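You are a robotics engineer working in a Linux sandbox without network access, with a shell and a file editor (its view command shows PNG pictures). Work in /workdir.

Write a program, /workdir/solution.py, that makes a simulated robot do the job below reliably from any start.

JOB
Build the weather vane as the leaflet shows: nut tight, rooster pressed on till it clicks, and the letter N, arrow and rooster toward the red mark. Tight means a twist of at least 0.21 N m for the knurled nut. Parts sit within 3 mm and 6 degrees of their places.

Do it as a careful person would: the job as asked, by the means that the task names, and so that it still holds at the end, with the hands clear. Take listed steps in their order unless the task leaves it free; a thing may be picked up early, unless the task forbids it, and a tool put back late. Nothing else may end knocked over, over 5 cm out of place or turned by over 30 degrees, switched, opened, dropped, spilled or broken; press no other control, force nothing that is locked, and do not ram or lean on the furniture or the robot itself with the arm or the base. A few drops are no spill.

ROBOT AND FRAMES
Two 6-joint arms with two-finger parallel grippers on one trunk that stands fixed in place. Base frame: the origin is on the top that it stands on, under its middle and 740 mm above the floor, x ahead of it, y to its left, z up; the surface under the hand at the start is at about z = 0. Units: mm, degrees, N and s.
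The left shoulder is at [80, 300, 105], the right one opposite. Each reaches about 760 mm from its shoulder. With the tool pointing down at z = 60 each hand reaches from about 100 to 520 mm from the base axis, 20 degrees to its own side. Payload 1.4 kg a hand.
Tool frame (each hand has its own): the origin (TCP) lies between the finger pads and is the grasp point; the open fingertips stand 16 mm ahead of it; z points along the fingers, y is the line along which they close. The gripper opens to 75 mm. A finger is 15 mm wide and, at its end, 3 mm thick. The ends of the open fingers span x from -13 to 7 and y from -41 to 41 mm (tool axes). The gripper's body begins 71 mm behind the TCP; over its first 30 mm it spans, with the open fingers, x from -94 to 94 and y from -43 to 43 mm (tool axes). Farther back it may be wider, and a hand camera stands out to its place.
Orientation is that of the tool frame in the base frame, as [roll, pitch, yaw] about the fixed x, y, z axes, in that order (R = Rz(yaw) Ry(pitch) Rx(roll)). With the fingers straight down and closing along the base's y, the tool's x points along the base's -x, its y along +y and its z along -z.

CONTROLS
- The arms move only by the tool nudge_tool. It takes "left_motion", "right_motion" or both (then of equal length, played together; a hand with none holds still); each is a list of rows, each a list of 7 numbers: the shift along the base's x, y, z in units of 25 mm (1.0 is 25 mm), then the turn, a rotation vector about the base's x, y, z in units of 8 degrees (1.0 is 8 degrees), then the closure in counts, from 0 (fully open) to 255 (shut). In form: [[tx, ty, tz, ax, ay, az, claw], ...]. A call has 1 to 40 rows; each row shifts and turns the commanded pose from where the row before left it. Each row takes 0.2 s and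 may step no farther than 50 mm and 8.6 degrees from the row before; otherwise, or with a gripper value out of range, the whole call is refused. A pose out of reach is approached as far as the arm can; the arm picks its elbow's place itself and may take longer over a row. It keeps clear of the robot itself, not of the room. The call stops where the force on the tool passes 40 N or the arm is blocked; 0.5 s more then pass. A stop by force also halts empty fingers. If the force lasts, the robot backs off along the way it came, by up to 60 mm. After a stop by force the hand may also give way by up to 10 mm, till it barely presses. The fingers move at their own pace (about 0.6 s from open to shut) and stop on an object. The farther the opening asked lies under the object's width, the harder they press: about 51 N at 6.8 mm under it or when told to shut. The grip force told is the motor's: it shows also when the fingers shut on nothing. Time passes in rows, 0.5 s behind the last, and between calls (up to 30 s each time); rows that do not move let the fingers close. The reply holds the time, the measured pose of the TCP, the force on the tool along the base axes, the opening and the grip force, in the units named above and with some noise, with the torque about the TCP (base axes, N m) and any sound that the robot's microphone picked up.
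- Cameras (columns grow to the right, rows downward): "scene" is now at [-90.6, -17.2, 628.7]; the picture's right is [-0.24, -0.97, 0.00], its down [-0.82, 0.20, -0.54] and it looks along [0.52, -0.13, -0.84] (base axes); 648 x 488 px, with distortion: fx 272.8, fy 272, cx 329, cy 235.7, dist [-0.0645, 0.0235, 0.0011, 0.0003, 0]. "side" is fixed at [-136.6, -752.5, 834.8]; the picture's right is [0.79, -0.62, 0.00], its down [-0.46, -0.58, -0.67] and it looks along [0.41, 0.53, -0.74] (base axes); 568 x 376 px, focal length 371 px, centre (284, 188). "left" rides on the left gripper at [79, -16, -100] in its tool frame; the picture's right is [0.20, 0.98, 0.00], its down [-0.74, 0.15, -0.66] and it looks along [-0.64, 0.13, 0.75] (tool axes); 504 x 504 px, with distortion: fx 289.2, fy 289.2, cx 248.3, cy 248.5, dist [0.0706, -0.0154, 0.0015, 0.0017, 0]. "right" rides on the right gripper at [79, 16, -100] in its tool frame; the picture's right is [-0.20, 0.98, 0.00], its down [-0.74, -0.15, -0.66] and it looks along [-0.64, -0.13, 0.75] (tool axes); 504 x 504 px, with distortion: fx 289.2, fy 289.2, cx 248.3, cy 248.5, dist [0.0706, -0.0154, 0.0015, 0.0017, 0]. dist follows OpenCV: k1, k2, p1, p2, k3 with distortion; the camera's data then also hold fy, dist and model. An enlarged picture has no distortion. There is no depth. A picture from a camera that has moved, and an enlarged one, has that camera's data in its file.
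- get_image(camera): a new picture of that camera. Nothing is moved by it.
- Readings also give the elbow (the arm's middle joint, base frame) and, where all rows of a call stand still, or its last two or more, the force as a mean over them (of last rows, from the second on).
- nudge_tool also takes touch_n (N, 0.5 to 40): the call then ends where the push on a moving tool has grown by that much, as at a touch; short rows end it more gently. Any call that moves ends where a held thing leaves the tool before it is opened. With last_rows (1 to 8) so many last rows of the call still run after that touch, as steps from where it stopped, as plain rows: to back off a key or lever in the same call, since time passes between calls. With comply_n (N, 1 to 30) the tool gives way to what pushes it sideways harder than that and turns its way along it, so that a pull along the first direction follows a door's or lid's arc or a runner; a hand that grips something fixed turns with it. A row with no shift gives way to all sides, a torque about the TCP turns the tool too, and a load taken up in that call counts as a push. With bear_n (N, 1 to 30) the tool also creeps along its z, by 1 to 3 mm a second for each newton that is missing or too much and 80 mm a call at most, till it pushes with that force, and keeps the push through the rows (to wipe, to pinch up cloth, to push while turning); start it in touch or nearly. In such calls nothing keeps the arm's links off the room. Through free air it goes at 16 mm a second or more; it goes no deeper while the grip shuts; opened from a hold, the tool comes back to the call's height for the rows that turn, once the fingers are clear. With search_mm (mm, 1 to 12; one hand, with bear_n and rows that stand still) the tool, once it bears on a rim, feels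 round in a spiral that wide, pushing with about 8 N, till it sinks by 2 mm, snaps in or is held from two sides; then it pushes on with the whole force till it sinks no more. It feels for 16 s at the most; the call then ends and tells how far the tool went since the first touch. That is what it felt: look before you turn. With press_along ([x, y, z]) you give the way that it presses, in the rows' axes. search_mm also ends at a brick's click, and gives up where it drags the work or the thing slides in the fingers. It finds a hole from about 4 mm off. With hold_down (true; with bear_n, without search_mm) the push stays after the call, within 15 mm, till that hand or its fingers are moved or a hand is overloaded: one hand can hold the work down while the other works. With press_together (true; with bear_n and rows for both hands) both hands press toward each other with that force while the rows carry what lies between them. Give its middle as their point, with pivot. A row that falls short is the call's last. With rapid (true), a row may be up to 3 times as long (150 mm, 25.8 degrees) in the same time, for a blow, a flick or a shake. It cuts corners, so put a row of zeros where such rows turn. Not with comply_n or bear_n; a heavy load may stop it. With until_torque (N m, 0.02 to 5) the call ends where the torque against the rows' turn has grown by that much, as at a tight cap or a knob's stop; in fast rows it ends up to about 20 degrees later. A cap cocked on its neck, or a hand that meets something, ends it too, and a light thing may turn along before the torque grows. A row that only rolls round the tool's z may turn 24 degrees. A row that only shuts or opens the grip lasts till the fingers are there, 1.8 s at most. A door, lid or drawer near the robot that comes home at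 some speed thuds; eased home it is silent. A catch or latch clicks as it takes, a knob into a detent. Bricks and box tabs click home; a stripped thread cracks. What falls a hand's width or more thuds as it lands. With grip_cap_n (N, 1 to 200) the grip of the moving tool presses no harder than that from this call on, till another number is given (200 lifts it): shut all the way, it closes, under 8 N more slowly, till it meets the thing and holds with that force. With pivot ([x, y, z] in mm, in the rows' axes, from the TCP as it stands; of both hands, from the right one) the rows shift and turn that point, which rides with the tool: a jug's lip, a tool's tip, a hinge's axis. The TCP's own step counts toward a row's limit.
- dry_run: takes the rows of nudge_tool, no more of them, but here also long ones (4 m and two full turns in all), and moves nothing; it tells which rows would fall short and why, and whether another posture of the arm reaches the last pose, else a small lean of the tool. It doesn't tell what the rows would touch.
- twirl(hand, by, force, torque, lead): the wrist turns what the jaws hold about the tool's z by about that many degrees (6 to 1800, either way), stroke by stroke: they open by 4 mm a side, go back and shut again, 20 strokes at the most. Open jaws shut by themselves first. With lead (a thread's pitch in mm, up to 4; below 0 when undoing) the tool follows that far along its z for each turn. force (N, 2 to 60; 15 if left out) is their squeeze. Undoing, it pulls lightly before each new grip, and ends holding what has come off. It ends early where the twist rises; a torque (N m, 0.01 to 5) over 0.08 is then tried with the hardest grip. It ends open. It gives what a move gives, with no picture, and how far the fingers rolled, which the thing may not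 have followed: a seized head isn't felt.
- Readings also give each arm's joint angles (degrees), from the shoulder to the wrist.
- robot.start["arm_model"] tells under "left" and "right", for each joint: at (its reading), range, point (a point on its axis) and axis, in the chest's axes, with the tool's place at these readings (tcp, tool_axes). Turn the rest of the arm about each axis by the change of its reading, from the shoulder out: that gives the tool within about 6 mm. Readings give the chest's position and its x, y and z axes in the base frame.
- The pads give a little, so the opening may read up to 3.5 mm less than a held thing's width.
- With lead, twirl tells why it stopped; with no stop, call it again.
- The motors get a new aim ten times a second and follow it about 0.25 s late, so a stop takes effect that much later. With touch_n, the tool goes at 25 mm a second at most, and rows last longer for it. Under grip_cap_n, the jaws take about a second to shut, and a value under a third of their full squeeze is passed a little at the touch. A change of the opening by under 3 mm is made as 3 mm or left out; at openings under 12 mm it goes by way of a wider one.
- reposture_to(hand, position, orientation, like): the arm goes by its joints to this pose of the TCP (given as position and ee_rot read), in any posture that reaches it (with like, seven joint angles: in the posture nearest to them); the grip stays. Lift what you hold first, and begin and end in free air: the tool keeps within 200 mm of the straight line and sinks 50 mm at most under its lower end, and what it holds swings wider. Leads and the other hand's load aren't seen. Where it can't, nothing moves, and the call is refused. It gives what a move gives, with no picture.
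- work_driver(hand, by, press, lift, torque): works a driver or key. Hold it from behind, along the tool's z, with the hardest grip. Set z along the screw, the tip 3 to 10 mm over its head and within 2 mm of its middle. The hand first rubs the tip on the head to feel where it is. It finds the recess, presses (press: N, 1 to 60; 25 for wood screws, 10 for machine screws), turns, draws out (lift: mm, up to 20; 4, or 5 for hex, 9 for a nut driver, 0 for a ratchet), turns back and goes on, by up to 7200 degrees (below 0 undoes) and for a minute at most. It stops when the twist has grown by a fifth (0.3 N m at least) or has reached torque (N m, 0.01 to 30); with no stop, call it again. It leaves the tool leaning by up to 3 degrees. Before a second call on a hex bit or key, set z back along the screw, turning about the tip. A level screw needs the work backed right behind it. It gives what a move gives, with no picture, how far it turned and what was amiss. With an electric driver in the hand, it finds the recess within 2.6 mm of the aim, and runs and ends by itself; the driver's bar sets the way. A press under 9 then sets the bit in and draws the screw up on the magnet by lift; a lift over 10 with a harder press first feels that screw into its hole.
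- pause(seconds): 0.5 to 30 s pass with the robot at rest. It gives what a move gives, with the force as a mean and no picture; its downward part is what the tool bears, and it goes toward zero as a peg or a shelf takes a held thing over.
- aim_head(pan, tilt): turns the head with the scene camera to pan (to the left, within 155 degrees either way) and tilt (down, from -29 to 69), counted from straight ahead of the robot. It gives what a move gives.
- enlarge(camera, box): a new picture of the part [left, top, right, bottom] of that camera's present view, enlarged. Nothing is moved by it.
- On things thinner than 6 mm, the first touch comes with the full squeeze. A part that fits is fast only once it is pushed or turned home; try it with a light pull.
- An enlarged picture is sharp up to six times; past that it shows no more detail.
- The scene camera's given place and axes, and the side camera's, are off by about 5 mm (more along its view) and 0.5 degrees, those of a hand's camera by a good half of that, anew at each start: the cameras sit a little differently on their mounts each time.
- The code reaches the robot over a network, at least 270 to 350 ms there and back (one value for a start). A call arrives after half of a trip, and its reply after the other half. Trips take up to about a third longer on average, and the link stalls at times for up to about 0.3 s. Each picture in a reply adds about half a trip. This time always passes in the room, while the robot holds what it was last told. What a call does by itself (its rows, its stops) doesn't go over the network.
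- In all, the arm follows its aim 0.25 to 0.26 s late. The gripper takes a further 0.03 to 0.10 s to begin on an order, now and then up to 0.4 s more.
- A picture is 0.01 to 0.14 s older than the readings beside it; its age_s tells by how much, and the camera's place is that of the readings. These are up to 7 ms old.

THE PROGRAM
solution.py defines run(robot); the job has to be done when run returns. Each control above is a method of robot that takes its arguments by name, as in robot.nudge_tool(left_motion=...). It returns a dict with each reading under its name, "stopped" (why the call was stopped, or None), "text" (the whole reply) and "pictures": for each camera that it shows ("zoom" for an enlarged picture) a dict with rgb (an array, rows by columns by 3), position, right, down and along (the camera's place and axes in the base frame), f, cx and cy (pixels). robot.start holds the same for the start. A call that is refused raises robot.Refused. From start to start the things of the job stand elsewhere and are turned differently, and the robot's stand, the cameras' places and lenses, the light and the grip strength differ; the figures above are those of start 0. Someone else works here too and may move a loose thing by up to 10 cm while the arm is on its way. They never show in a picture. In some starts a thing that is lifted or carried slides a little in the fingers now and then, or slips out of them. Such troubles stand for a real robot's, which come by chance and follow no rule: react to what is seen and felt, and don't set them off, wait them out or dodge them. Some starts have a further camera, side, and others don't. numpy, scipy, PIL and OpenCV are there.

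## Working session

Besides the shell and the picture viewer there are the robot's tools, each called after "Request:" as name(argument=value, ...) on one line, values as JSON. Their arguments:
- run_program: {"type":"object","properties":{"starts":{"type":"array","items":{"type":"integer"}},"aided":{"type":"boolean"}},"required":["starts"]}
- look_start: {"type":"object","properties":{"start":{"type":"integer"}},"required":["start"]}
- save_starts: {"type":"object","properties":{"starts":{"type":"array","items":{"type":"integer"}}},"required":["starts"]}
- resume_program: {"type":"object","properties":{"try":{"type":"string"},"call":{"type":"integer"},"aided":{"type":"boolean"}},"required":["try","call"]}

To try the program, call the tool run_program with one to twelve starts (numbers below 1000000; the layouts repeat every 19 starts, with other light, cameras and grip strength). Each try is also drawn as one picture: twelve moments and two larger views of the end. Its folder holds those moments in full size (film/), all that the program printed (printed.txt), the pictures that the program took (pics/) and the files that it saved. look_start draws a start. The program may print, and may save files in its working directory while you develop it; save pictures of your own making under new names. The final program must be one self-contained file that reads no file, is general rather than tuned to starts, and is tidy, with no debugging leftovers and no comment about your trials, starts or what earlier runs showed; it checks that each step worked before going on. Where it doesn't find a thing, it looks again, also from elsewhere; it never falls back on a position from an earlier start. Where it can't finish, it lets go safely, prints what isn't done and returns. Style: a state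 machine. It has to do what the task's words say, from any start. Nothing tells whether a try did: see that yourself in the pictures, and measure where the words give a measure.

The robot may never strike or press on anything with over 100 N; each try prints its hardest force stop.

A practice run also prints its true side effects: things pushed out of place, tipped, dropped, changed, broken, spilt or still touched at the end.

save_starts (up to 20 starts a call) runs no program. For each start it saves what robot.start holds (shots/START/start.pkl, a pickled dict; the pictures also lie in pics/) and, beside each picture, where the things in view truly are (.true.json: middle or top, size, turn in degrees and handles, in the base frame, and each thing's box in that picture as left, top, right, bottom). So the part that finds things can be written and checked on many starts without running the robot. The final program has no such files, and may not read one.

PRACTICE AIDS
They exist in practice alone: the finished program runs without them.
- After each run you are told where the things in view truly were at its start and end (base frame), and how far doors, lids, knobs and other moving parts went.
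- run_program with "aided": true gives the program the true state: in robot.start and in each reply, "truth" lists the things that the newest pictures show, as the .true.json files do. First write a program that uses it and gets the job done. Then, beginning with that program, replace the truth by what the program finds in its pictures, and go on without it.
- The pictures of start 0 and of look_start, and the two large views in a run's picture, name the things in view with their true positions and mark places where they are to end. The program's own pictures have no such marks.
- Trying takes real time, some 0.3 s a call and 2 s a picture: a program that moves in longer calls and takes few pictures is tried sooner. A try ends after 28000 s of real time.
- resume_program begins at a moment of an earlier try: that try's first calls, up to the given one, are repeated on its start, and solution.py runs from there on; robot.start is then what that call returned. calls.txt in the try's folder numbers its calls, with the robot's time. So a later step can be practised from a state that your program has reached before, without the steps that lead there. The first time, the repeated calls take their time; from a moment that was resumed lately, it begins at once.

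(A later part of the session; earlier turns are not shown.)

```bash
cd /workdir && cat src/s58_search.py src/s59_hunt.py
```

```text
# ---------------------------------------------------------------- looking at things and finding them

IN_SLOT = (0.6, 0.6, 0.5, 1.5, 1.5, 2)
TIPPY = {"arrow": np.array([0, 0, 1, 3, 3, 0])}  # on the table it may rest on its hub alone or sink onto its head
REACH = 680  # from a shoulder
OBSTACLES = ("can", "leaflet", "stand")
FOLDED, RAISED = (-25, 92, 70, 0, 0), (20, 45, 70, 0, 0)


def park(rig, arm, swing=40, posture=FOLDED):
    """Takes the arm up high at its own side."""
    options = np.array([(-SIDE[arm.hand] * (swing + more), *posture) for more in (0, 15, -15, 30, -30)], float)
    joints = options[np.argmax(np.minimum(rig.space(arm).clearance(options), 38))]
    if np.abs(arm.true_joints() - joints).max() > 8:
        rig.travel(arm, forward(arm.hand, joints), None if arm.load else 75)


def look(rig, camera, doubts, around=None, margin=8, least=0.55):
    """One enlarged picture of some things, each with its doubt; returns those that were seen."""
    view = rig.picture(camera, np.vstack([thing.points() for thing in doubts]) if around is None else around, margin)
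    return [thing for thing, doubt in doubts.items() if rig.observe(camera, view, thing, doubt, least)]


def facing(camera, point, yaw, tilt, distance, roll=0):
    """The tool pose at which the hand's camera has a point in good view."""
    where = tool_pose((0, 0, 0), yaw, tilt) @ spin(roll)
    return shift(*point - carry(where @ camera.seat(), unit((0, -0.3, 1)) * distance)) @ where


def bearing_of(vector):
    return np.arctan2(vector[1], vector[0]) / DEG


def go_to_see(rig, arm, points, options, costs, postures=()):
    """Takes a free hand's camera to the cheapest of the options (for facing) that shows the points, if any does."""
    camera = rig.cameras[arm.hand]
    poses = np.array([facing(camera, points.mean(0), *option) for option in options])
    joints = backward(arm.hand, poses)
    space, faces = rig.space(arm, 75, postures), rig.faces(arm)
    best, least = None, np.inf
    for k in np.argsort(costs, kind="stable"):
        if costs[k] < least and joint_room(arm.hand, joints[k]) > 7 and space.clearance(joints[k])[0] > 30:
            eye = inverse(poses[k] @ camera.seat())
            cost = costs[k] + 4 * hidden(carry(eye, points), carry(eye, faces), 25).mean()
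            if cost < least:
                best, least = poses[k], cost
    if best is not None:
        rig.travel(arm, best, 75)
        return camera


def views_of(rig, arm, points, *wishes):
    """Takes a hand's camera to views near the wished ones (yaw from straight out, tilt, distance), one after the other."""
    changes = np.vstack([grid((0, -20, 20, -45, 45), (0, -12, 12, -25, 25, 40), (0, 50, 110, 180), 0),
                         grid((-60, -30, 0, 30, 60), (0, 15, 30), (-60, 0, 60), (-100, 100))])
    for wish in wishes:
        options = changes + (*wish, 0) + (bearing_of(points.mean(0) - SHOULDER[arm.hand]), 0, 0, 0)
        if camera := go_to_see(rig, arm, points, options, norm(changes / (20, 12, 50, 30))):
            yield camera


def close_views(rig, points, *wishes):
    """Views of the points by the hand that is better placed for it, or else by the other."""
    camera = None
    for arm in sorted(rig.arms.values(), key=lambda arm: abs(norm(points.mean(0) - SHOULDER[arm.hand]) - 370)):
        if camera is None:
            park(rig, rig.other(arm))
            for camera in views_of(rig, arm, points, *wishes):
                yield camera


def all_views(rig, things):
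    """Cameras on the table: the head's, with the arms at several places so that nothing stays behind them, and the hands'."""
    for aside in (None, (40, FOLDED), (15, RAISED), (85, FOLDED)):
        for arm in rig.arms.values() if aside else ():
            park(rig, arm, *aside)
        for pan in (-15, -60, 35):
            rig.note(rig.robot.aim_head(pan=pan, tilt=58))
            yield rig.cameras["scene"]
        for thing in things if aside else ():
            if thing.lost and thing.hint:
                thing.hint = 0
                yield from close_views(rig, thing.points(), (0, 10, 330))
    for shoulder, bearing, reach in itertools.product(SHOULDER.values(), (-80, -40, 0, 40, 80), (420, 220)):
        yield from close_views(rig, shoulder * (1, 1, 0) + rz(bearing)[:, 0] * reach + circle(60, 20), (0, 15, 330))


def scan(rig, camera, things):
    """Searches one wide picture for things that stand on the table; each find is checked in an enlarged picture."""
    view, eye = rig.picture(camera), camera.pose()
    maps = colour_maps(view, eye, uncovered(view, eye, rig.faces()))
    for thing in things:
        obstacle = thing.name in OBSTACLES
        more = [np.c_[carry(other.anchor, LOOKS[name][:, :3]), LOOKS[name][:, 3:]]
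                for name, other in rig.things.items() if other.parent is thing and name in LOOKS]
        free = maps * uncovered(view, eye, rig.faces())
        for score, where in candidates(view, eye, free, PATTERNS[thing.name], np.inf if obstacle else REACH, more):
            if score > (0.7 if obstacle else 0.55):
                before = thing.anchor
                thing.put(None, where, ON_TABLE + TIPPY.get(thing.name, 0))
                if obstacle or look(rig, camera, {thing: None}, margin=25, least=0.42 if more and score > 0.75 else 0.5):
                    rig.belief.loosen(thing.name, (3, 3, 0.3, 0.1, 0.1, 0.7))
                    break
                thing.anchor, thing.lost = before, True
            if not obstacle:
                thing.suspect(where, score)
        if not thing.lost and not obstacle:
            rig.fence.admit(thing.pose()[:3, 3])


def search(rig, things, first=()):
    """Looks for lost things, with the first cameras and then from ever more places; obstacles may well be absent."""
    for count, camera in enumerate(itertools.chain(first, all_views(rig, things))):
        scan(rig, camera, [thing for thing in things if thing.lost])
        missing = [thing.name for thing in things if thing.lost and (thing.name not in OBSTACLES or count < 5)]
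        if not missing:
            return
    raise Trouble("nowhere to be seen: " + ", ".join(missing))


def redness(view, eye, faces, base):
    """How red a picture is where the mark of a base with this pose would be, beside its white letter."""
    points = carry(eye @ base, grid((44, 46), (-14, -12, 12, 14), 14).tolist() + [(x, 0, 14) for x in (70, 72, 74)])
    points = points[view.shows(view.project(points)) & ~hidden(points, faces)]
    if len(points) < 3:
        return np.nan
    red, green, blue = np.log(sample(view.rgb, view.project(points)[None])[0] + 8.0).T
    return np.median(red - 2 * green + blue)


def calibrate(rig):
    """Learns the arms' errors by looking at the base from several sides, and makes sure on which side its red mark is."""
    base, north = rig.things["base"], 0
    for arm in rig.arms.values():
        mounted, seen = False, 0
        park(rig, rig.other(arm))
        for camera in views_of(rig, arm, carry(base.pose(), circle(40, 20)),
                               (0, 15, 260), (-55, 15, 230), (0, 45, 220), (55, 15, 230), (0, -10, 230)):
            mounted = mounted or rig.calibrate_camera(arm)
            view = rig.picture(camera, base.points(), 15 if seen else 50)
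            if rig.observe(camera, view, base, least=0.5):
                seen += 1
                eye = inverse(camera.pose())
                here, there = (redness(view, eye, carry(eye, rig.faces()), base.pose() @ spin(turn)) for turn in (0, 180))
                north += np.nan_to_num(here - there)
        if seen < 2:
            raise Trouble(f"the {arm.hand} hand's camera did not find the base")
    if north < 0:
        base.pass_to(None, spin(180))


# ---------------------------------------------------------------- finding a part that has fallen or been moved

GROUNDS = ("base", "holder", "stand")  # flat things on which a part may come to lie
LYING = np.array([2, 2, 3, 3, 3, 3])


def grounds_at(rig, points):
    """The base or the holder, if these points are on it or next to it."""
    return [thing for thing in map(rig.things.get, GROUNDS[:2]) if thing.solids()[0].distance(points).min() < 25]


def open_pixels(rig, view, eye):
    """Which pixels of a picture may show a lost part."""
    return uncovered(view, eye, rig.faces(*(rig.things[name] for name in GROUNDS)))


def blots(rig, camera, part, near, tried):
    """Places within reach where a picture shows the part's colour and nothing is known to be, each with its worth."""
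    view, eye, base = rig.picture(camera), camera.pose(), SHAPES["base"].faces
    alike = base if part.colour == COPPER else base[base[..., 2].max(1) > 15]
    free = open_pixels(rig, view, eye) & uncovered(view, eye, carry(rig.things["base"].pose(), alike))
    free = cv2.erode(free, np.ones((5, 5), np.uint8))
    spots = grid(range(-100, 750, 4), range(-900, 900, 4), 12)
    shown = read(view, eye, (colour_maps(view, eye, free) > 0) * free, spots, part.colour).astype(np.float32)
    shown *= shoulder_distance(spots) < REACH + 60
    for solid in STAND + rig.things["leaflet"].solids() + rig.things["can"].solids():
        shown *= solid.distance(spots) > 5
    density = cv2.GaussianBlur(shown.reshape(-1, 450), (0, 0), part.size / 10).ravel()
    worth = np.where(density > 0.02, np.minimum(density * 4, 0.5) + density / 4 - norm((spots - near)[:, :2]) / 1000, -np.inf)
    for spot in tried:
        worth[norm(spots - spot) < part.size + 10] -= 0.4
    while worth.max() > -1:
        close = norm(spots - spots[worth.argmax()]) < 1.5 * part.size + 15
        yield worth.max(), np.average(spots[close], 0, shown[close] + 1e-6)
        worth[close] = -np.inf


class Site:
    """Pictures of the place where a part seems to lie, sampled at the cells of a box so that many poses can be tried."""

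    def __init__(self, part, spot):
        self.part, self.shape, self.sights = part, SHAPES[part.name], []
        self.cell, self.spot = np.clip(part.size / 11, 2, 4.5), np.r_[spot[:2], 0]
        self.reach, self.rise = int((24 + 0.55 * part.size) / self.cell), int(32 / self.cell)
        self.points = self.shape.hull(3)
        self.middle = (self.points.min(0) + self.points.max(0)) / 2
        self.marks = self.middle + part.size * np.diag([not self.shape.round, not self.shape.round, 1])
        self.span = int(norm(self.points - self.middle).max() / self.cell) + 3
        self.extent = self.spot + circle(self.reach * self.cell + part.size, 15)
        self.sparse, stride = copy.copy(self.shape), len(self.shape.sharp) // 120 + 1
        self.sparse.sharp, self.sparse.smooth = self.shape.sharp[::stride], self.shape.smooth[::stride]

    def add(self, view, eye, faces, free):
        """Notes for each cell and each of twelve directions how much this picture looks like an edge of the part there."""
        side = np.arange(-self.reach - self.span, self.reach + self.span + 1)
        cells = grid(np.arange(-3, 2 * self.span + self.rise), side, side)[:, ::-1] * self.cell + self.spot
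        wide = np.ones((2 * int(0.6 * self.cell * view.focal[0] / norm(eye[:3, 3] - self.spot)) + 1,) * 2, np.uint8)
        colour = cv2.dilate(colour_maps(view, eye, free)[self.part.colour], wide, iterations=2)
        maps = [(cv2.dilate(response * free, wide) * (0.75 + 0.25 * colour) - 0.25) * free for response in view.responses(1)]
        volume = (read(view, eye, np.array(maps), cells, slice(None)) * 100).astype(np.int8).reshape(12, -1, len(side), len(side))
        windows = np.lib.stride_tricks.sliding_window_view(volume, (self.rise, *[2 * self.reach + 1] * 2), (1, 2, 3))
        self.sights.append((view, inverse(eye), carry(inverse(eye), faces), windows))

    def best_place(self, rot):
        """The score and the pose of the part's best place when it is turned like this."""
        where, total = pose(rot, self.spot - np.r_[(rot @ self.middle)[:2], (self.points @ rot[2]).min()]), 0
        for _, eye, _, windows in self.sights:
            points, normals, _, _ = self.sparse.outline_from(inverse(eye @ where)[:3, 3])
            x, y = (eye[:2, :3] @ rot) @ normals.T
            cells = np.round((carry(where, points) - self.spot) / self.cell).astype(int) + (self.span, self.span, 3)
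            total += windows[(np.round(np.arctan2(y, x) / DEG / 15).astype(int) % 12, *cells.T[::-1])].sum(0, np.int16)
        z, y, x = np.unravel_index(total.argmax(), total.shape)
        return total.max(), shift(*np.array([x - self.reach, y - self.reach, z]) * self.cell) @ where

    def guesses(self, random):
        """Likely poses, the best first: turns are drawn, mostly near the natural rests, and then near the best so far."""
        rests = np.array([rest[:3, :3] for rest in self.part.rests + [np.eye(4)]])
        rots, found = rz(random.uniform(0, 360, 1500)) @ rests[random.integers(len(rests), size=1500)], []
        spread = random.choice((3, 12, 25, 80), (1500, 1))
        for count, repeats, step in ((100, 7, 7), (40, 10, 3), (8, 0, 0)):
            rots = Rotation.from_rotvec(random.normal(size=(len(rots), 3)) * spread * DEG).as_matrix() @ rots
            ranked, found = sorted(found + [self.best_place(rot) for rot in rots], key=lambda entry: -entry[0]), []
            marks = np.zeros((0, 3, 3))
            for score, where in ranked:
                if len(found) < count and (norm(marks - carry(where, self.marks)).max(1) > 2.5 * self.cell).all():
                    found.append((score, where))
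                    marks = np.vstack([marks, [carry(where, self.marks)]])
            rots, spread = np.repeat([where[:3, :3] for _, where in found], repeats, 0), step
        return [where for _, where in found]

    def fit(self, where):
        """The evidence for a pose in all the pictures, the share of its edges that are found, and the refined pose."""
        covariance, matches = np.diag(np.square([self.cell] * 3 + [4, 4, 4])), []
        for view, eye, faces, _ in self.sights:
            turn = np.kron(np.eye(2), eye[:3, :3])
            mine, noise = turn @ covariance @ turn.T, np.diag(np.square([1, 1, 1, 0.5, 0.5, 0.5]))
            matches.append(match := Match(view, self.shape, eye @ where, mine + noise, faces))
            where = moved(where, turn.T @ mine @ np.linalg.solve(mine + noise, difference(match.pose, eye @ where)))
            gain = mine @ np.linalg.solve(np.eye(6) + match.information @ (mine + noise), match.information)
            covariance = turn.T @ (mine - gain @ mine) @ turn
        found, counts = np.array([(match.found, match.count) for match in matches]).T
        return (found - 0.5) @ counts, found @ counts / (counts.sum() + 10), where

    def best(self, random):
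        """The share of edges found, and the pose, for the way of lying that has the most evidence."""
        return max((self.fit(where) for where in self.guesses(random)), key=lambda fit: fit[0])[1:]


def make_sure(rig, part, spot):
    """Looks closely from several sides at a spot; if the part lies there, its pose is known afterwards."""
    thing, site = rig.things[part.name], Site(part, spot)
    thing.forget()
    thing.suspect(shift(*spot) @ part.rests[0], 1)
    for camera in close_views(rig, site.extent, (0, 0, 190 + part.size), *[(yaw, 20, 170 + part.size) for yaw in (-55, 55)]):
        view = rig.picture(camera, site.extent, 0)
        for ground in grounds_at(rig, site.extent):
            rig.observe(camera, view, ground, LOOSE.get(ground.name))
        site.add(view, camera.pose(), rig.faces(), open_pixels(rig, view, camera.pose()))
        if len(site.sights) > 1:
            found, where = site.best(rig.random)
            if found < 0.5:
                break
        if len(site.sights) > 2:
            thing.put(None, where, LYING)
            if found > 0.6 and look(rig, camera, {thing: None}, margin=20):
                lies_flat(rig, part)
                rig.fence.admit(where[:3, 3])
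                return True
    thing.forget()
    return False


def lies_flat(rig, part):
    """A part that seems to lie on the table in one of its natural ways is taken to do so exactly."""
    thing = rig.things[part.name]
    where = thing.pose()
    if thing.points()[:, 2].min() < 3.5:
        ups = np.array([(rest @ symmetry)[2, :3] for rest in part.rests for symmetry in part.symmetries])
        up = where[:3, :3] @ ups[np.argmax(ups @ where[2, :3])]
        flat = up[2] > np.cos(3 * DEG) and not (thing.shape.sphere and abs(where[2, 2]) < 0.9)
        if flat:
            middle = thing.points().mean(0)
            where = shift(*middle) @ pose(from_rotvec(np.cross(up, UP) / DEG)) @ shift(*-middle) @ where
        where = shift(z=-carry(where, thing.shape.hull(2))[:, 2].min()) @ where
        rig.belief.learn(thing.pose, where, np.diag([0, 0, 4, flat, flat, 0]))


def hunt(rig, part, near, first):
    """Finds a part that was lost near a place, with the first cameras and then from ever more places."""
    tried, near = [], near * (1, 1, 0)
    rig.things[part.name].forget()
    above = close_views(rig, near + circle(90, 10), (0, 5, 330))
    for count, camera in enumerate(itertools.chain(first, above, all_views(rig, []))):
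        for worth, spot in [*itertools.islice(blots(rig, camera, part, near, tried), 2)]:
            if worth > 0.5 - count / 25:
                tried.append(spot)
                if make_sure(rig, part, spot):
                    return
    raise Trouble(f"the {part.name} is nowhere to be seen")
```

```bash
cd /workdir && cat dev/harness.py dev/drops.py dev/mk.sh kl.sh dev/ed.py; cat dev/lint.py
```

```text
"""Logging, overlays and checkpoints for practice runs."""
from sim2 import *
import lib,sys,os,re
class Proxy:
    def __init__(s,robot,n=0): s.r=robot;s.n=n;s.start=robot.start;s.Refused=robot.Refused;s.last=None;s.verbose=False;s.truth={}
    def __getattr__(s,name):
        def call(**kw):
            r=getattr(s.r,name)(**kw);s.n+=1
            for t in r.get('truth') or []: s.truth[TN.get(t['name'],t['name'])]=t
            if name=='nudge_tool':
                s.last=r;h='left' if 'left_motion' in kw else 'right';rows=np.array(kw[h+'_motion']);opt={k:v for k,v in kw.items() if 'motion' not in k}
                extra=r['text'].split('\n')
                extra=' | '.join(l for l in extra if not l.startswith(('left_','right_','t:','chest','head')) and 'joints allow' not in l)
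                LOG('#%d t%.1f %s n%d d%s c%d %s -> p%s F%s M%s gap%.1f/%.0f %s'%(s.n,r['t'],h[0],len(rows),np.round(rows[:,:6].sum(0)*[25,25,25,8,8,8],1),rows[-1,6],opt or '',r[h+'_position'],r.get(h+'_mean force') or r[h+'_contact_force'],r[h+'_torque'],r[h+'_finger_gap'],r[h+'_finger_force'],extra))
            return r
        return call
def LOG(*a):
    with open('log.txt','a') as f: print(re.sub(' +',' ',' '.join(map(str,a))),file=f)
def overlay(view,shape,where,faces,col,im,k=1):
    e=Edges(view,shape,where,faces,1500)
    for u in e.pixels:
        u=(u+0.5)*k-0.5;cv2.circle(im,(int(u[0]*16),int(u[1]*16)),7,col,-1,cv2.LINE_AA,4)
_M=lib.Match.__init__
CUR={'robot':None}
def _match(self,view,shape,expected,covariance,faces,*a,**k):
    t0=time.process_time();_M(self,view,shape,expected,covariance,faces,*a,**k)
    if CUR['robot'] is None: return
    name=next((n for n,s in SHAPES.items() if s is shape),'other');n=CUR['robot'].n
    if not hasattr(view,'im'): view.im=(255*(view.rgb[...,::-1]/255.)**0.75).astype(np.uint8)
    overlay(view,shape,self.pose,faces,(0,255,0) if self.found>0.55 else (0,0,255),view.im)
    os.makedirs('ov',exist_ok=True);cv2.imwrite('ov/%04d.jpg'%n,view.im,[1,90])
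    if self.count:
        os.makedirs('m',exist_ok=True)
        if not os.path.exists('m/%04d.png'%n): cv2.imwrite('m/%04d.png'%n,view.rgb[...,::-1])
        near=faces[(faces[...,2].min(1)<expected[2,3]+150)].astype(np.float32)
        pickle.dump(dict(focal=view.focal,centre=view.centre,name=name,expected=expected,covariance=covariance,faces=near,pose=self.pose,found=self.found),open('m/%04d_%s.pkl'%(n,name),'wb'))
    if self.count: LOG('   @%d %-10s found %.2f n%d off%s sd%s cpu%.1f'%(n,name,self.found,self.count,np.round(difference(self.pose,expected),1),np.round(np.sqrt(np.diag(covariance)),1),time.process_time()-t0))
lib.Match.__init__=_match
def begin(robot,n=0):
    p=CUR['robot']=Proxy(robot,n);return p
def checkpoint(rig,tag,**more):
    r=rig.robot;rig.robot=None
    pickle.dump((rig,r.n,more),open('ck_%s.pkl'%tag.replace(' ','_'),'wb'));rig.robot=r;LOG('== checkpoint',tag,'call',r.n);print('ck',tag,r.n,end='; ')
def restore(robot,path):
    rig,n,more=pickle.load(open(path,'rb'));rig.robot=begin(robot,n)
    for t in rig.things.values():
        t.shape=SHAPES[t.name]
        if not hasattr(t,'entry'): t.entry=PART[t.name].entry if t.parent else 0
    for a in rig.arms.values():
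        if not hasattr(a,'aim'): a.aim=a.read
    return rig,more
def which_start():
    return int(os.path.basename(os.getcwd()).split('start')[1].split('_')[0])

def load_match(f):
    d=pickle.load(open(f,'rb'));rgb=cv2.imread(f[:f.rindex('/')+5]+'.png')[...,::-1]
    d['view']=View(dict(right=(1,0,0),down=(0,1,0),along=(0,0,1),position=(0,0,0),f=d['focal'][0],fy=d['focal'][1],cx=d['centre'][0]+.5,cy=d['centre'][1]+.5,rgb=rgb));d['file']=f
    return d


STATES='wake survey choose find offer_arrow pick shove carry put_down set_down insert click release check tighten point finish recover give_up inspect_all hand_over'.split()
def _wrap(name):
    f=getattr(lib.Job,name)
    @functools.wraps(f)
    def g(self):
        r=self.rig.robot;part=self.todo[0].name if self.todo else '-'
        LOG('== %s %s call %d t%.0f real%.0f'%(name,part,r.n,r.last['t'] if r.last else 0,time.time()-T0))
        if name in('choose','tighten','point','recover','insert','finish'):
            self.rig.robot=None;pickle.dump((self,name,r.n),open('ck_%04d_%s_%s.pkl'%(r.n,name,part.replace(' ','')),'wb'));self.rig.robot=r
        try: nxt=f(self)
        except Exception as e:
            LOG('!! TROUBLE',name,part,'call',r.n,repr(e))
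            if part in 'NSWE' and ('nowhere' in repr(e) or self.tries>12) and not any(a.load for a in self.rig.arms.values()):
                LOG('!! SKIP',part);print('SKIP',part);return self.next_step
            if 'nowhere' in repr(e) or self.tries>12: raise RuntimeError('abort: '+repr(e))
            raise
        hs=lambda:' '.join('%s %.1f'%(n,heading(inverse(self.rig.things['base'].pose())@self.rig.things[n].pose())) for n in('mast','cross','arrow') if self.rig.things[n].bearers()[0].name=='base')
        if name=='check': LOG('SEAT',part,difference(self.rig.things[part].relative(),self.leg.berth.seat),hs())
        if name in('tighten','finish'): LOG('SEAT --',hs(),'base',self.rig.things['base'].pose()[:3,3].round(1),'%.1f'%heading(self.rig.things['base'].pose()))
        return nxt
    setattr(lib.Job,name,g)
T0=time.time()
for _n in STATES:
    if hasattr(lib.Job,_n): _wrap(_n)
def _log_fn(name,after):
    f=getattr(lib,name)
    def g(*a,**k):
        v=f(*a,**k);after(v,*a,**k);return v
    setattr(lib,name,g)
_log_fn('inspect',lambda v,rig,leg,c:LOG('OFF',leg.arm.load.name,difference(inverse(leg.berth.pose()@spin(leg.turn))@leg.arm.load.pose(),np.eye(4)),'grip',difference(leg.arm.load.relative()@leg.hold.tool,np.eye(4))))
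def _plan(l):
  if not l.berth: return LOG('PLAN shove',l.arm.hand,l.hold.width)
  LOG('PLAN',l.hold.name,l.arm.hand,'tilt',tilt_of(l.hold),'w',l.hold.width,'cost %.1f'%l.cost,'turn',l.turn,'skew',l.side and l.side[1],'->',l.berth.host and l.berth.host.name,'final' if l.berth.final else 'aloft' if l.berth.aloft else 'rest',l.berth.place()[:3,3].round())
_log_fn('reach_for',lambda *a:None)
_rf=lib.reach_for
def _reach(rig,thing,leg): _plan(leg);return _rf(rig,thing,leg)
lib.reach_for=_reach
_log_fn('plan_placing',lambda v,*a:v and _plan(v))
_sb=lib.Site.best
def _best(s,r):
    keep,CUR['robot']=CUR['robot'],None;v=_sb(s,r);CUR['robot']=keep
    if keep:
        view,eye,faces,_=s.sights[-1];im=view.rgb[...,::-1].copy();overlay(view,s.shape,eye@v[1],faces,(255,0,0),im);os.makedirs('ov',exist_ok=True);cv2.imwrite('ov/%04d.jpg'%keep.n,im)
        LOG('HUNT site call',keep.n,len(s.sights),s.spot.round(),'%.2f'%v[0],v[1][:3,3].round(),'up',v[1][2,:3],'yaw %.0f'%heading(v[1]))
    return v
lib.Site.best=_best
_log_fn('make_sure',lambda v,rig,part,w:LOG('HUNT sure',v,rig.things[part.name].pose()[:3,3].round(1),'up',rig.things[part.name].pose()[2,:3],'low %.1f'%rig.things[part.name].points()[:,2].min()))
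_log_fn('look_at_load',lambda v,rig,arm:LOG('LOAD',v,rig.belief[arm.load.name]))
_log_fn('plan_strokes',lambda v,rig:LOG('PLAN strokes',v[0].hand,tilt_of(v[1]),v[2:]))
_log_fn('heading_on_base',lambda v,rig,t:LOG('HEADING %s %.1f'%(t.name,v),'call',rig.robot.n))
def _wl(name):
    f=getattr(lib.Wrench,name)
    def g(s,*a):
        v=f(s,*a);LOG('NUT',name,v,s.nut.relative()[:3,3],'Mz %.2f'%s.arm.torque[2]);return v
    setattr(lib.Wrench,name,g)
_wl('look');_wl('pull')
def devrun(robot,ck=None,only=None):
    if ck:
        job,name,n=pickle.load(open(ck,'rb'));job.rig.robot=begin(robot,n)
        for t in job.rig.things.values(): t.shape=SHAPES[t.name]
        job.todo=[PARTS[p.name] for p in job.todo]
        for k,v in dict(tries=0,shunned=[],hitches=0,spot=None).items():
            if not hasattr(job,k): setattr(job,k,v)
        if not hasattr(job.rig,'random'): job.rig.random=np.random.default_rng(0)
        if not hasattr(job.rig,'clicked'): job.rig.clicked=False
        job.home=job.choose
    else: job,name=lib.Job(begin(robot)),'wake'
    if only: job.todo=[PARTS[n] for n in only]
    try: job.run(getattr(job,name))
    except Exception:
        import traceback;print(traceback.format_exc()[-1500:]);LOG(traceback.format_exc())
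    print('base %.1f'%heading(job.rig.things['base'].pose()),'calls',job.rig.robot.n,'real %d'%(time.time()-T0))
"""Practice only: opens the fingers somewhere on a carry, and records pictures of where the part lands."""
from harness import *
import lib
class Dropped(Exception): pass
class Dropper(Proxy):
    left=None
    def nudge_tool(s,**kw):
        call=Proxy.__getattr__(s,'nudge_tool')
        h='left' if 'left_motion' in kw else 'right';rows=kw[h+'_motion'];arm=s.rig.arms[h] if s.left is not None else None
        if arm is None or not arm.load: return call(**kw)
        along=np.cumsum(norm(np.array(rows)[:,:3]*25))
        if along[-1]<s.left: s.left-=along[-1];return call(**kw)
        k=int(np.argmax(along>=s.left));s.left=None
        rows=[list(r) for r in rows[:k+2]]
        for r in rows[k:]: r[6]=claw_for(arm.gap+14)
        rows+=[[0,0,0,0,0,0,rows[-1][6]]]*2
        call(**{h+'_motion':rows});LOG('DROP',arm.load.name,'call',s.n,s.last[h+'_position'])
        r=call(**{h+'_motion':[[0,0,0,0,0,0,255]]});r['stopped']='the held thing left the tool'
        return r
def start_dropper(robot,n=0):
    p=CUR['robot']=Dropper(robot,n);return p
def sight(rig,cam,pts,margin):
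    v=rig.picture(cam,pts,margin)
    return dict(cam=cam.name,rgb=v.rgb,valid=v.valid,focal=v.focal,centre=v.centre,pose=cam.pose(),arms=np.vstack([a.faces() for a in rig.arms.values()]).astype(np.float32))
def collect(robot,names,mast_first=True):
    rng=np.random.default_rng(which_start());p=start_dropper(robot);job=lib.Job(p);rig=p.rig=job.rig
    job.todo=[PARTS['mast']] if mast_first else []
    if mast_first: job.run(job.wake)
    else: job.wake();job.survey()
    def place(n): return rig.things['base'].pose() if n=='base' else place(PARTS[n].host)@PARTS[n].seat
    for name in names:
        part,th=PARTS[name],rig.things[name];job.todo=[part];job.shunned=[];job.tries=0
        job.goal=lambda:Berth(None,place(name),part.entry,dict.fromkeys(ANY_TURN if name in('arrow','rooster') else part.same,0))
        try:
            s=p.left=float(rng.uniform(15,300))
            try:
                job.pick();arm=job.leg.arm;rig.travel(arm,goal_of(job.leg,job.leg.berth.entry+HOVER))
                p.left=0;rig.glide(arm,shift(z=2)@arm.pose())
            except Trouble as e:
                if 'slipped' not in str(e): raise
            p.left=None;arm=job.leg.arm;at=th.pose();th.forget();arm.load=None;arm.aim=arm.read
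            rig.note(p.pause(seconds=4))
            wide=[sight(rig,rig.cameras[arm.hand],None,0)];p.truth.pop(name,None)
            for a in rig.arms.values(): park(rig,a)
            for pan in (-15,-60,35):
                rig.note(p.aim_head(pan=pan,tilt=58));wide.append(sight(rig,rig.cameras['scene'],None,0))
            t=p.truth.get(name);close=[]
            if t:
                c=np.array(t['centre'],float);pass
                pts=c+np.r_[rng.normal(size=2)*6,0]+circle(part.size+35,0)
                for cam in close_views(rig,pts,(0,0,190+part.size),(-55,20,170+part.size),(55,20,170+part.size)): close.append(sight(rig,cam,pts,0))
                close.append(sight(rig,head_on(rig,c),pts,0));t=p.truth.get(name)
            r,rig.robot=rig.robot,None
            pickle.dump(dict(name=name,s=s,at=at,truth=t,wide=wide,close=close,rig=rig,start=which_start(),call=p.n,all=dict(p.truth)),open('drop_%s.pkl'%name.replace(' ',''),'wb'));rig.robot=r
            print(name,'s%.0f'%s,at[:3,3].round(),t and (t['centre'],t['tilt']),len(close),end='; ')
        except (Trouble,robot.Refused) as e:
            print(name,'FAIL',str(e)[:60],end='; ');p.left=None
            for a in rig.arms.values():
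                if a.load: a.load.forget();a.load=None;rig.grip(a,75)

def droprun(robot,names,ck=None,only=None):
    """The whole job; each of these parts is let fall once."""
    import harness
    names=list(names);rng=np.random.default_rng(which_start());harness.begin=start_dropper;pick=lib.Job.pick
    @functools.wraps(pick)
    def g(job):
        p=job.rig.robot;p.rig=job.rig
        if job.part.name in names and not isinstance(job.thing.parent,Arm): names.remove(job.part.name);p.left=float(rng.uniform(15,250))
        return pick(job)
    lib.Job.pick=g
    devrun(robot,ck,only)
#!/bin/bash
# mk.sh [checkpoint path] : writes the dev stub
if [ -z "$1" ]; then cp /workdir/dev/sol_dev.py /workdir/solution.py; else
cat > /workdir/solution.py <<EOT
import sys;sys.path.insert(0,'/workdir/dev')
from harness import *
def run(robot):
    devrun(robot,'$(realpath $1)')
EOT
fi
#!/bin/bash
# usage: kl.sh RUN [from-call [to-call]] : log lines; without a range only the key lines
L=/workdir/runs/$1/log.txt
if [ -z "$2" ]; then grep -E '^(==|!!|PLAN|SEAT|NUT|HEADING|HUNT|DROP)' $L | grep -vE '^== (release|check|carry|choose|insert)' | cut -c1-150
else awk -v a=$2 -v b=${3:-99999} '{ if ($1 ~ /^[#@][0-9]+$/) n=substr($1,2)+0; if (n>=a && n<=b) print }' $L | cut -c1-${4:-210}; fi
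import glob
def sub(f,a,b):
    f=glob.glob('/workdir/src/'+f+'*')[0] if '/' not in f else f
    s=open(f).read();assert s.count(a)==1,(f,a,s.count(a));open(f,'w').write(s.replace(a,b))
def cut(f,a,z,b):
    """replace from a up to (not including) z"""
    f=glob.glob('/workdir/src/'+f+'*')[0] if '/' not in f else f
    s=open(f).read();assert s.count(a)==1,(f,a,s.count(a));i=s.index(a);j=s.index(z,i+1) if z else len(s);open(f,'w').write(s[:i]+b+s[j:])
import ast,builtins,glob
src=''.join(open(f).read() for f in sorted(glob.glob('/workdir/src/s*.py')))
t=ast.parse(src);defined=set(dir(builtins));tops=set()
for n in ast.walk(t):
    if isinstance(n,(ast.FunctionDef,ast.ClassDef)): defined.add(n.name);tops.add(n.name)
    elif isinstance(n,ast.arg): defined.add(n.arg)
    elif isinstance(n,ast.Name) and isinstance(n.ctx,ast.Store): defined.add(n.id);tops|={n.id} if n.id.isupper() else set()
    elif isinstance(n,ast.alias): defined.add((n.asname or n.name).split('.')[0])
    elif isinstance(n,ast.ExceptHandler) and n.name: defined.add(n.name)
used={n.id for n in ast.walk(t) if isinstance(n,ast.Name) and isinstance(n.ctx,ast.Load)}|{n.attr for n in ast.walk(t) if isinstance(n,ast.Attribute)}
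print('undefined',{n.id for n in ast.walk(t) if isinstance(n,ast.Name)}-defined,'unused',{n for n in tops-used if n[:2]!='__'},'lines',src.count('\n'),'long',sum(len(l)>130 for l in src.split('\n')))
```

```bash
cd /workdir && cat src/s35_belief.py src/s65_turn.py
```

```text
# ---------------------------------------------------------------- what is believed about the robot and the things

class Belief:
    """Jointly Gaussian knowledge of named groups of six numbers (mm and degrees)."""

    def __init__(self):
        self.mean, self.covariance, self.places, self.used = np.zeros(0), np.zeros((0, 0)), {}, set()

    def __getitem__(self, name):
        self.used.add(name)
        return self.mean[self.places[name]]

    def fade(self, name, share, spread):
        """Keeps only a share of what is known about a group; the rest is drawn anew with this spread."""
        if name not in self.places:
            self.places[name] = slice(len(self.mean), len(self.mean) + 6)
            self.mean, self.covariance = np.pad(self.mean, (0, 6)), np.pad(self.covariance, (0, 6))
        place = self.places[name]
        self.mean[place] *= share
        self.covariance[place] *= share
        self.covariance[:, place] *= share
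        self.loosen(name, np.multiply(spread, np.sqrt(1 - share ** 2)))

    def loosen(self, name, spread, axes=np.eye(3)):
        """Adds this spread, along and about the given axes, to a group."""
        root = np.kron(np.eye(2), axes) * spread
        self.covariance[self.places[name], self.places[name]] += root @ root.T

    def slopes(self, function):
        """The pose that the function gives, and how it changes with each number."""
        self.used = set()
        value, slopes = function(), np.zeros((6, len(self.mean)))
        for k in [k for name in self.used for k in range(len(self.mean))[self.places[name]]]:
            self.mean[k] += 1e-3
            other = function()
            self.mean[k] -= 1e-3
            turn = other[:3, :3] @ value[:3, :3].T
            slopes[:, k] = np.r_[other[:3, 3] - value[:3, 3], turn[[2, 0, 1], [1, 2, 0]] / DEG] * 1e3
        return value, slopes

    def expect(self, function):
        value, slopes = self.slopes(function)
        return value, slopes @ self.covariance @ slopes.T

    def redefine(self, name, slopes):
        """The group now stands for the deviation of another quantity, which has these slopes."""
        change = np.eye(len(self.mean))
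        change[self.places[name]] = slopes
        self.covariance = change @ self.covariance @ change.T
        self.mean[self.places[name]] = 0

    def learn(self, function, seen, information, pull=np.zeros(6), noise=np.zeros((6, 6))):
        """Takes in that the function's pose was seen at this pose, with this information and remaining pull."""
        before = self.mean.copy()
        for _ in range(4):
            value, slopes = self.slopes(function)
            off = difference(value, seen) + slopes @ (before - self.mean)
            link = self.covariance @ slopes.T
            gain = link @ np.linalg.inv(np.eye(6) + information @ (slopes @ link + noise))
            step = before + gain @ (pull - information @ off) - self.mean
            self.mean += step
            if np.abs(step).max() < 0.7:
                break
        self.covariance -= gain @ information @ link.T
        self.covariance = (self.covariance + self.covariance.T) / 2


ON_TABLE = np.array([8, 8, 0.2, 0.15, 0.15, 4])


class Thing:
    """A thing whose pose is believed relative to its parent: the table (None), another thing or an arm."""

    def __init__(self, belief, name):
        self.belief, self.name, self.shape = belief, name, SHAPES[name]
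        self.forget()

    def put(self, parent, anchor, spread, entry=0):
        """The thing is at the anchor, give or take the spread in its parent's axes, and comes free when lifted by entry."""
        self.parent, self.anchor, self.entry, self.lost = parent, anchor, entry, False
        self.belief.fade(self.name, 0, 0)
        self.belief.loosen(self.name, spread, anchor[:3, :3].T)

    def forget(self):
        self.put(None, shift(z=-2000), ON_TABLE)
        self.lost, self.hint = True, 0

    def suspect(self, where, hint):
        """A lost thing is kept where most speaks for it, so that the arms avoid that place and look at it."""
        if hint > self.hint:
            self.anchor, self.hint = where, hint

    def known(self):
        return not any(bearer.lost for bearer in self.bearers())

    def relative(self):
        return self.anchor @ twist(self.belief[self.name])

    def pose(self):
        return self.parent.pose() @ self.relative() if self.parent else self.relative()

    def pass_to(self, parent, symmetry=np.eye(4)):
        """Changes the parent, or the choice among frames in which the thing looks the same, and keeps what is known."""
        def relative():
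            return (inverse(parent.pose()) @ self.pose() if parent else self.pose()) @ symmetry

        anchor = relative()
        self.belief.redefine(self.name, self.belief.slopes(lambda: inverse(anchor) @ relative())[1])
        self.parent, self.anchor = parent, anchor

    def bearers(self):
        """The things that this one rests on, from below, and then itself."""
        return (self.parent.bearers() if isinstance(self.parent, Thing) else []) + [self]

    def points(self):
        return carry(self.pose(), self.shape.hull())

    def solids(self):
        where = self.pose()
        return [solid.at(where) for solid in self.shape.solids]


class Arm:
    """An arm's readings, and the errors that lie between them and where its tool and camera truly are."""
    DRIFT = (1.2, 1.2, 1.2, 0.25, 0.25, 0.25)

    def __init__(self, belief, hand, reply):
        self.belief, self.hand, self.claw = belief, hand, 0
        self.load, self.grasp = None, 0  # what the hand holds, and the gap at which it took it
        self.update(reply)
        self.looked, self.aim = self.joints, self.read
        for name, spread in (("joints", (1.5, 1.5, 1.5, 2, 2.5, 2.5)), ("foot", (2, 2, 2, 0.5, 0.5, 0.5)),
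                             ("flange", (2.5, 2.5, 4, 0.3, 0.3, 0.3)), ("drift", self.DRIFT)):
            belief.fade((hand, name), 0, spread)

    def update(self, reply):
        roll, pitch, yaw = reply[self.hand + "_ee_rot"]
        self.set_read(pose(rz(yaw) @ ry(pitch) @ rx(roll), reply[self.hand + "_position"]))
        self.gap = reply[self.hand + "_finger_gap"]
        self.force = np.array(reply.get(self.hand + "_mean force") or reply[self.hand + "_contact_force"], float)
        self.torque = np.array(reply[self.hand + "_torque"], float)

    def holding(self):
        return self.gap > max(self.grasp - 6, 2)

    def set_read(self, read):
        self.read, self.joints = read, backward(self.hand, read)

    def memory(self, joints):
        """How much of the error found at the last look still holds at these joint angles."""
        return np.exp(-(norm(joints - self.looked) / 45) ** 2)

    def refresh(self):
        """Before a look: the error that no model explains has changed with the posture."""
        if norm(self.joints - self.looked) > 0.3:
            self.belief.fade((self.hand, "drift"), 0.98 * self.memory(self.joints), self.DRIFT)
            self.looked = self.joints

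    def _ends(self, joints):
        foot = shift(*SHOULDER[self.hand])
        return (foot @ twist(self.belief[self.hand, "foot"]) @ inverse(foot),
                twist(self.belief[self.hand, "flange"] + self.belief[self.hand, "drift"] * self.memory(joints)))

    def pose(self):
        foot, flange = self._ends(self.joints)
        return foot @ forward(self.hand, self.joints + self.belief[self.hand, "joints"]) @ flange

    def joints_for(self, where):
        """The joint readings at which the tool truly has this pose."""
        joints = self.looked
        for _ in range(2):
            foot, flange = self._ends(joints)
            joints = backward(self.hand, inverse(foot) @ where @ inverse(flange)) - self.belief[self.hand, "joints"]
        return joints

    def room(self, poses):
        """Degrees left to the nearest joint limit, for many poses of the tool."""
        foot, flange = self._ends(self.joints)
        return joint_room(self.hand, backward(self.hand, inverse(foot) @ poses @ inverse(flange)) - self.belief[self.hand, "joints"])

    def reading_for(self, where):
        return forward(self.hand, self.joints_for(where))

    def true_joints(self):
        return backward(self.hand, self.pose())

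    def faces(self):
        frames = [pose(rot, at) for at, rot in links(self.hand, self.true_joints())]
        return np.vstack([carry(frame, faces) for frame, faces in zip(frames, (*ARM_FACES, hand_faces(self.hand, self.gap)))])


class Camera:
    """The scene camera, or one that rides on an arm."""

    def __init__(self, belief, name, picture, arm=None):
        self.belief, self.name, self.arm = belief, name, arm
        view = View(picture)
        self.mount = inverse(arm.read) @ view.given if arm else view.given
        self.size, self.distortion = view.size, np.array(picture.get("dist", np.zeros(5)), float)
        self.matrix = np.r_[np.c_[np.diag(view.focal), view.centre], [(0, 0, 1)]]
        belief.fade((name, "mount"), 0, (2.7, 2.7, 5, 0.5, 0.5, 0.5) if arm else (5, 5, 9, 0.5, 0.5, 0.5))

    def seat(self):
        return self.mount @ twist(self.belief[self.name, "mount"])

    def pose(self):
        return self.arm.pose() @ self.seat() if self.arm else self.seat()

    def pixels(self, points):
        """Where points appear in the full, distorted picture."""
        seen = carry(inverse(self.pose()), points)
        rays = np.c_[np.clip(seen[:, :2] / np.maximum(seen[:, 2:], 1), -1.5, 1.5), np.ones(len(seen))]
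        return cv2.projectPoints(rays, np.zeros(3), np.zeros(3), self.matrix, self.distortion)[0][:, 0]

    def box(self, points, margin):
        """The part of the picture that holds these points with a margin (mm) around them."""
        pixels = np.clip(self.pixels(points), 0, self.size)
        low, high = pixels.min(0), pixels.max(0)
        spare = 2 * margin * self.matrix[0, 0] / norm(np.mean(points, 0) - self.pose()[:3, 3])
        size = np.clip(((high - low + spare) / self.size).max(), 1 / 6, 1) * self.size
        corner = np.clip((low + high - size) / 2, 0, self.size - size)
        return [float(value) for value in (*corner, *(corner + size))]


# ---------------------------------------------------------------- tightening the nut

NUT_SEAT, NUT_PITCH = 135.7, 1.25
NUT_HOLDS = holds("nut", heights(9), [0], range(14, 54, 4), [12], 30.7, 14, 30)
TIGHT = 0.38  # N m beyond the arm's friction


def heading_on_base(rig, thing):
    return heading(inverse(rig.things["base"].pose()) @ thing.pose())


def plan_strokes(rig):
    """The arm, the hold and the ends of the longest arc through which a hand can turn the nut."""
    mast, turns = rig.things["mast"], np.arange(0, 360, 5)
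    solids = rig.solids(mast, rig.things["nut"], rig.things["small ball"])
    best, most = None, 0
    for arm, hold in itertools.product(rig.arms.values(), NUT_HOLDS):
        low, high = (about(mast.pose() @ shift(z=z), turns, hold.tool) for z in (NUT_SEAT, NUT_SEAT + 8))
        clear = Space(arm.hand, round(hold.opening), solids).clearance(backward(arm.hand, low))
        good = (np.minimum(arm.room(low), arm.room(high)) > 5) & (clear > 8)
        length = -5
        for k in range(2 * len(turns)):
            length = length + 5 if good[k % len(turns)] else -5
            if length >= 40 and (worth := min(length, 130) - 40 * hold.cost) > most:
                spare = max(length - 110, 0) / 2
                best, most = (arm, hold, 5 * k - spare, 5 * k - length + spare), worth
    if best is None:
        raise Trouble("no hand can turn the nut")
    return best


class Wrench:
    """A hand that turns the nut clockwise, stroke by stroke, from the first angle to the last."""

    def __init__(self, rig):
        self.rig, self.nut, self.mast = rig, rig.things["nut"], rig.things["mast"]
        self.arm, self.hold, self.first, self.last = plan_strokes(rig)
        self.friction = [0.05]

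    def height(self):
        return self.nut.relative()[2, 3]

    def arc(self, *angles):
        return about(self.mast.pose() @ shift(z=self.height()), np.linspace(angles[0], angles[-1], 16), self.hold.tool)

    def angle(self):
        middle = (self.first + self.last) / 2
        return middle + wrap(heading(inverse(self.mast.pose()) @ self.arm.pose() @ inverse(self.hold.tool)) - middle)

    def look(self):
        self.rig.unsettle(self.mast)
        self.nut.put(self.mast, shift(z=self.height()), (0.4, 0.4, 1.5, 1, 1, 1), MAST_TIP - NUT_SEAT)
        doubts = {self.mast: None, self.rig.things["small ball"]: None, self.nut: ASKEW}
        return self.nut in look(self.rig, self.rig.cameras[self.arm.hand], doubts, self.nut.points(), 30)

    def come(self):
        middle = (self.first + self.last) / 2
        park(self.rig, self.rig.other(self.arm))
        self.rig.travel(self.arm, self.arc(middle)[0] @ shift(z=-35), self.hold.opening)
        if not self.look():
            self.nut.lost = True
            raise Trouble("the nut is not to be seen on the mast")
        self.rig.glide(self.arm, self.arc(middle)[0], mm=10)

    def open_at(self, angle):
        self.rig.grip(self.arm, self.hold.opening)
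        self.rig.glide(self.arm, *self.arc(self.angle(), angle), mm=30, degrees=8)

    def shut(self, force):
        self.rig.grip(self.arm, 0, grip_cap_n=force)
        if abs(self.arm.gap - self.hold.width + 1) > 4:
            self.rig.grip(self.arm, self.hold.opening)
            raise Trouble("the fingers missed the nut")

    def stroke(self, sink):
        """One light stroke that bears down a little; tells whether the nut resisted."""
        self.shut(30)
        poses = [shift(z=-sink * min(k / 5, 1)) @ where for k, where in enumerate(self.arc(self.first, self.last))]
        stopped = self.rig.push(self.arm, *poses, degrees=7, until_torque=0.15)["stopped"]
        self.nut.anchor = shift(z=NUT_PITCH * (self.angle() - self.first) / 360) @ self.nut.anchor
        if not stopped:
            self.friction.append(self.arm.torque[2])
        return bool(stopped)

    def pull(self):
        """Turns on in small steps with the hardest grip; returns the greatest twist that the nut took."""
        self.rig.settle(self.arm, self.arc(self.first)[0], 1)
        self.shut(200)
        friction, most = max(np.median(self.friction), 0), 0
        for angle in np.arange(self.first - 3, self.last, -3):
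            self.rig.play(self.arm, [self.arm.reading_for(self.arc(angle)[0])] * 3)
            most = max(most, self.arm.torque[2] - friction)
            if most > TIGHT or self.arm.torque[2] - friction < most - 0.12:
                break
        self.rig.relax(self.arm)
        return most

    def square_up(self):
        """Eases the whole vane back through the play of the mast in its socket, until the cross lies square to the base."""
        rig, cross = self.rig, self.rig.things["cross"]
        doubts = {self.mast.parent: None, cross: SWUNG / 3, **dict.fromkeys(borne(rig, cross))}
        for _ in range(4):
            rig.belief.loosen("mast", SWUNG / 4)
            for camera in (head_on(rig, cross.pose()[:3, 3]), rig.cameras[self.arm.hand]):
                look(rig, camera, doubts)
            if abs(off := heading_on_base(rig, cross)) < 0.7:
                return
            rig.settle(self.arm, self.arc(self.angle())[0])
            self.shut(30)
            rig.push(self.arm, *self.arc(self.angle(), self.angle() - np.clip(off, -6, 6)), degrees=1)
            self.mast.anchor = self.mast.anchor @ spin(-off)
            rig.grip(self.arm, self.hold.opening)

    def leave(self):
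        self.rig.glide(self.arm, self.arm.pose() @ shift(z=-35), mm=10)


def tighten(rig):
    wrench, pulls = Wrench(rig), [0]
    wrench.come()
    resisted = False
    for turned in np.arange(0, 12 * 360, wrench.first - wrench.last):
        wrench.open_at(wrench.first)
        if resisted or turned % 500 < wrench.first - wrench.last:
            wrench.look()
        if resisted and wrench.height() < NUT_SEAT + 1.8:
            pulls.append(wrench.pull())
        else:
            resisted = wrench.stroke(2.5 if wrench.height() > PARTS["nut"].seat[2, 3] - 1 else 0.8)
        if tight := max(pulls) > (TIGHT if len(pulls) < 4 else 0.27):
            break
    wrench.open_at((wrench.first + wrench.last) / 2)
    wrench.square_up()
    wrench.leave()
    if not tight:
        raise Trouble("the nut does not come tight")


# ---------------------------------------------------------------- pressing the rooster on and turning the arrow

def press(rig, arm):
    """Presses the held part straight down, ever harder, until it clicks; the joints' aims lead so that it stays upright."""
    start, force = backward(arm.hand, arm.aim), 0
    lead = give(arm.hand, start, arm.load.relative()[:3, 3])
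    while not rig.clicked and force < 30 and joint_room(arm.hand, start + lead * force) > -3:
        rig.play(arm, [forward(arm.hand, start + lead * (force + more)) for more in (0.75, 1.5, 1.5, 1.5)])
        force += 1.5


@functools.lru_cache
def prods(way):
    """Tool poses, in the arrow's frame, at which the shut fingertips touch one of its fins to turn it this way (1 or -1)."""
    solids = SHAPES["arrow"].solids + [solid.at(PARTS["rooster"].seat) for solid in SHAPES["rooster"].solids]
    balls, found = hand_balls("right", 0), []
    for x, slant, tilt in grid((-88, 102), range(-90, 91, 30), (25, 35, 45, 57, 70)):
        tool = tool_pose((x, 0, 21), 90 * way * np.sign(x) + slant, tilt) @ shift(z=-14)
        tools = about(np.eye(4), -way * np.arange(0, 12, 0.2), tool)
        centres = place_balls(tools[:, :3, 3], tools[:, :3, :3], balls)[..., :3]
        apart = np.min([solid.distance(centres) for solid in solids], 0) - balls[:, 3]
        touch = np.argmax(apart.min(1) > 0)
        if touch and apart[touch, balls[:, 2] < -40].min() > 6:
            found.append(tools[touch])
    return np.array(found)


def plan_swing(rig, angle):
    """The arm and the tool poses of the push that turns the arrow farthest toward this angle."""
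    arrow, way = rig.things["arrow"], np.sign(angle)
    turning = [thing for thing in rig.things.values() if arrow in thing.bearers()]
    angles = np.r_[-12 * way, -6 * way, np.linspace(0, angle, int(abs(angle) / 6) + 2)]
    where, still = arrow.pose(), rig.solids(*turning)
    rooms = [still + [solid.at(where @ spin(turn) @ inverse(where)) for thing in turning for solid in thing.solids()]
             for turn in angles[2:]]
    poses = about(where, angles, prods(way)[:, None])
    best, most = (None, None), 0
    for arm in rig.arms.values():
        slack = np.minimum.accumulate(arm.room(poses), 1)[:, 2:]
        bounds = np.where(slack > 4, np.abs(angles[2:]) + np.minimum(slack, 20), 0)
        for k in np.argsort(-bounds.max(1)):
            if bounds[k].max() <= most:
                break
            joints, clear = backward(arm.hand, poses[k]), np.inf
            for n in np.flatnonzero(bounds[k]):
                clear = min(clear, Space(arm.hand, 0, still).clearance(joints[n + 2])[0],
                            3 * Space(arm.hand, 0, rooms[n]).clearance(joints[n])[0])
                if clear < 12:
                    break
                if n and (worth := bounds[k, n] - max(30 - clear, 0)) > most:
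                    best, most = (arm, poses[k, :n + 3]), worth
    return best


def swing(rig, wanted, slack):
    """Turns the arrow on its pin until its heading on the base is the wanted one."""
    arrow = rig.things["arrow"]
    for _ in range(10):
        off = wrap(wanted - heading_on_base(rig, arrow))
        if abs(off) < slack:
            return
        arm, poses = plan_swing(rig, off)
        if arm is None:
            arm, poses = plan_swing(rig, off - 360 * np.sign(off))
        if arm is None:
            raise Trouble("no hand reaches the arrow")
        park(rig, rig.other(arm))
        tools = inverse(arrow.pose()) @ poses
        rig.travel(arm, poses[0], 0)
        look(rig, rig.cameras[arm.hand], around(rig, arrow.parent, arrow, SWUNG), arrow.points())
        before = arrow.pose()
        rig.settle(arm, before @ tools[1], 1)
        rig.push(arm, *before @ tools[2:], mm=6, degrees=3.5)
        turned = heading(inverse(before) @ arm.pose() @ inverse(tools[2]))
        arrow.put(arrow.parent, arrow.relative() @ spin(turned), (0.5, 0.5, 0.3, 1, 1, 4), arrow.entry)
        rig.unsettle(arrow.parent)
        rig.glide(arm, about(arrow.pose(), [-10 * np.sign(turned)], inverse(arrow.pose()) @ arm.pose())[0], mm=10)
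        if not confirm(rig, arrow, [rig.cameras[arm.hand]]):
            raise Trouble("the arrow is not to be seen on the mast")
    raise Trouble("the arrow does not stay at its heading")
```

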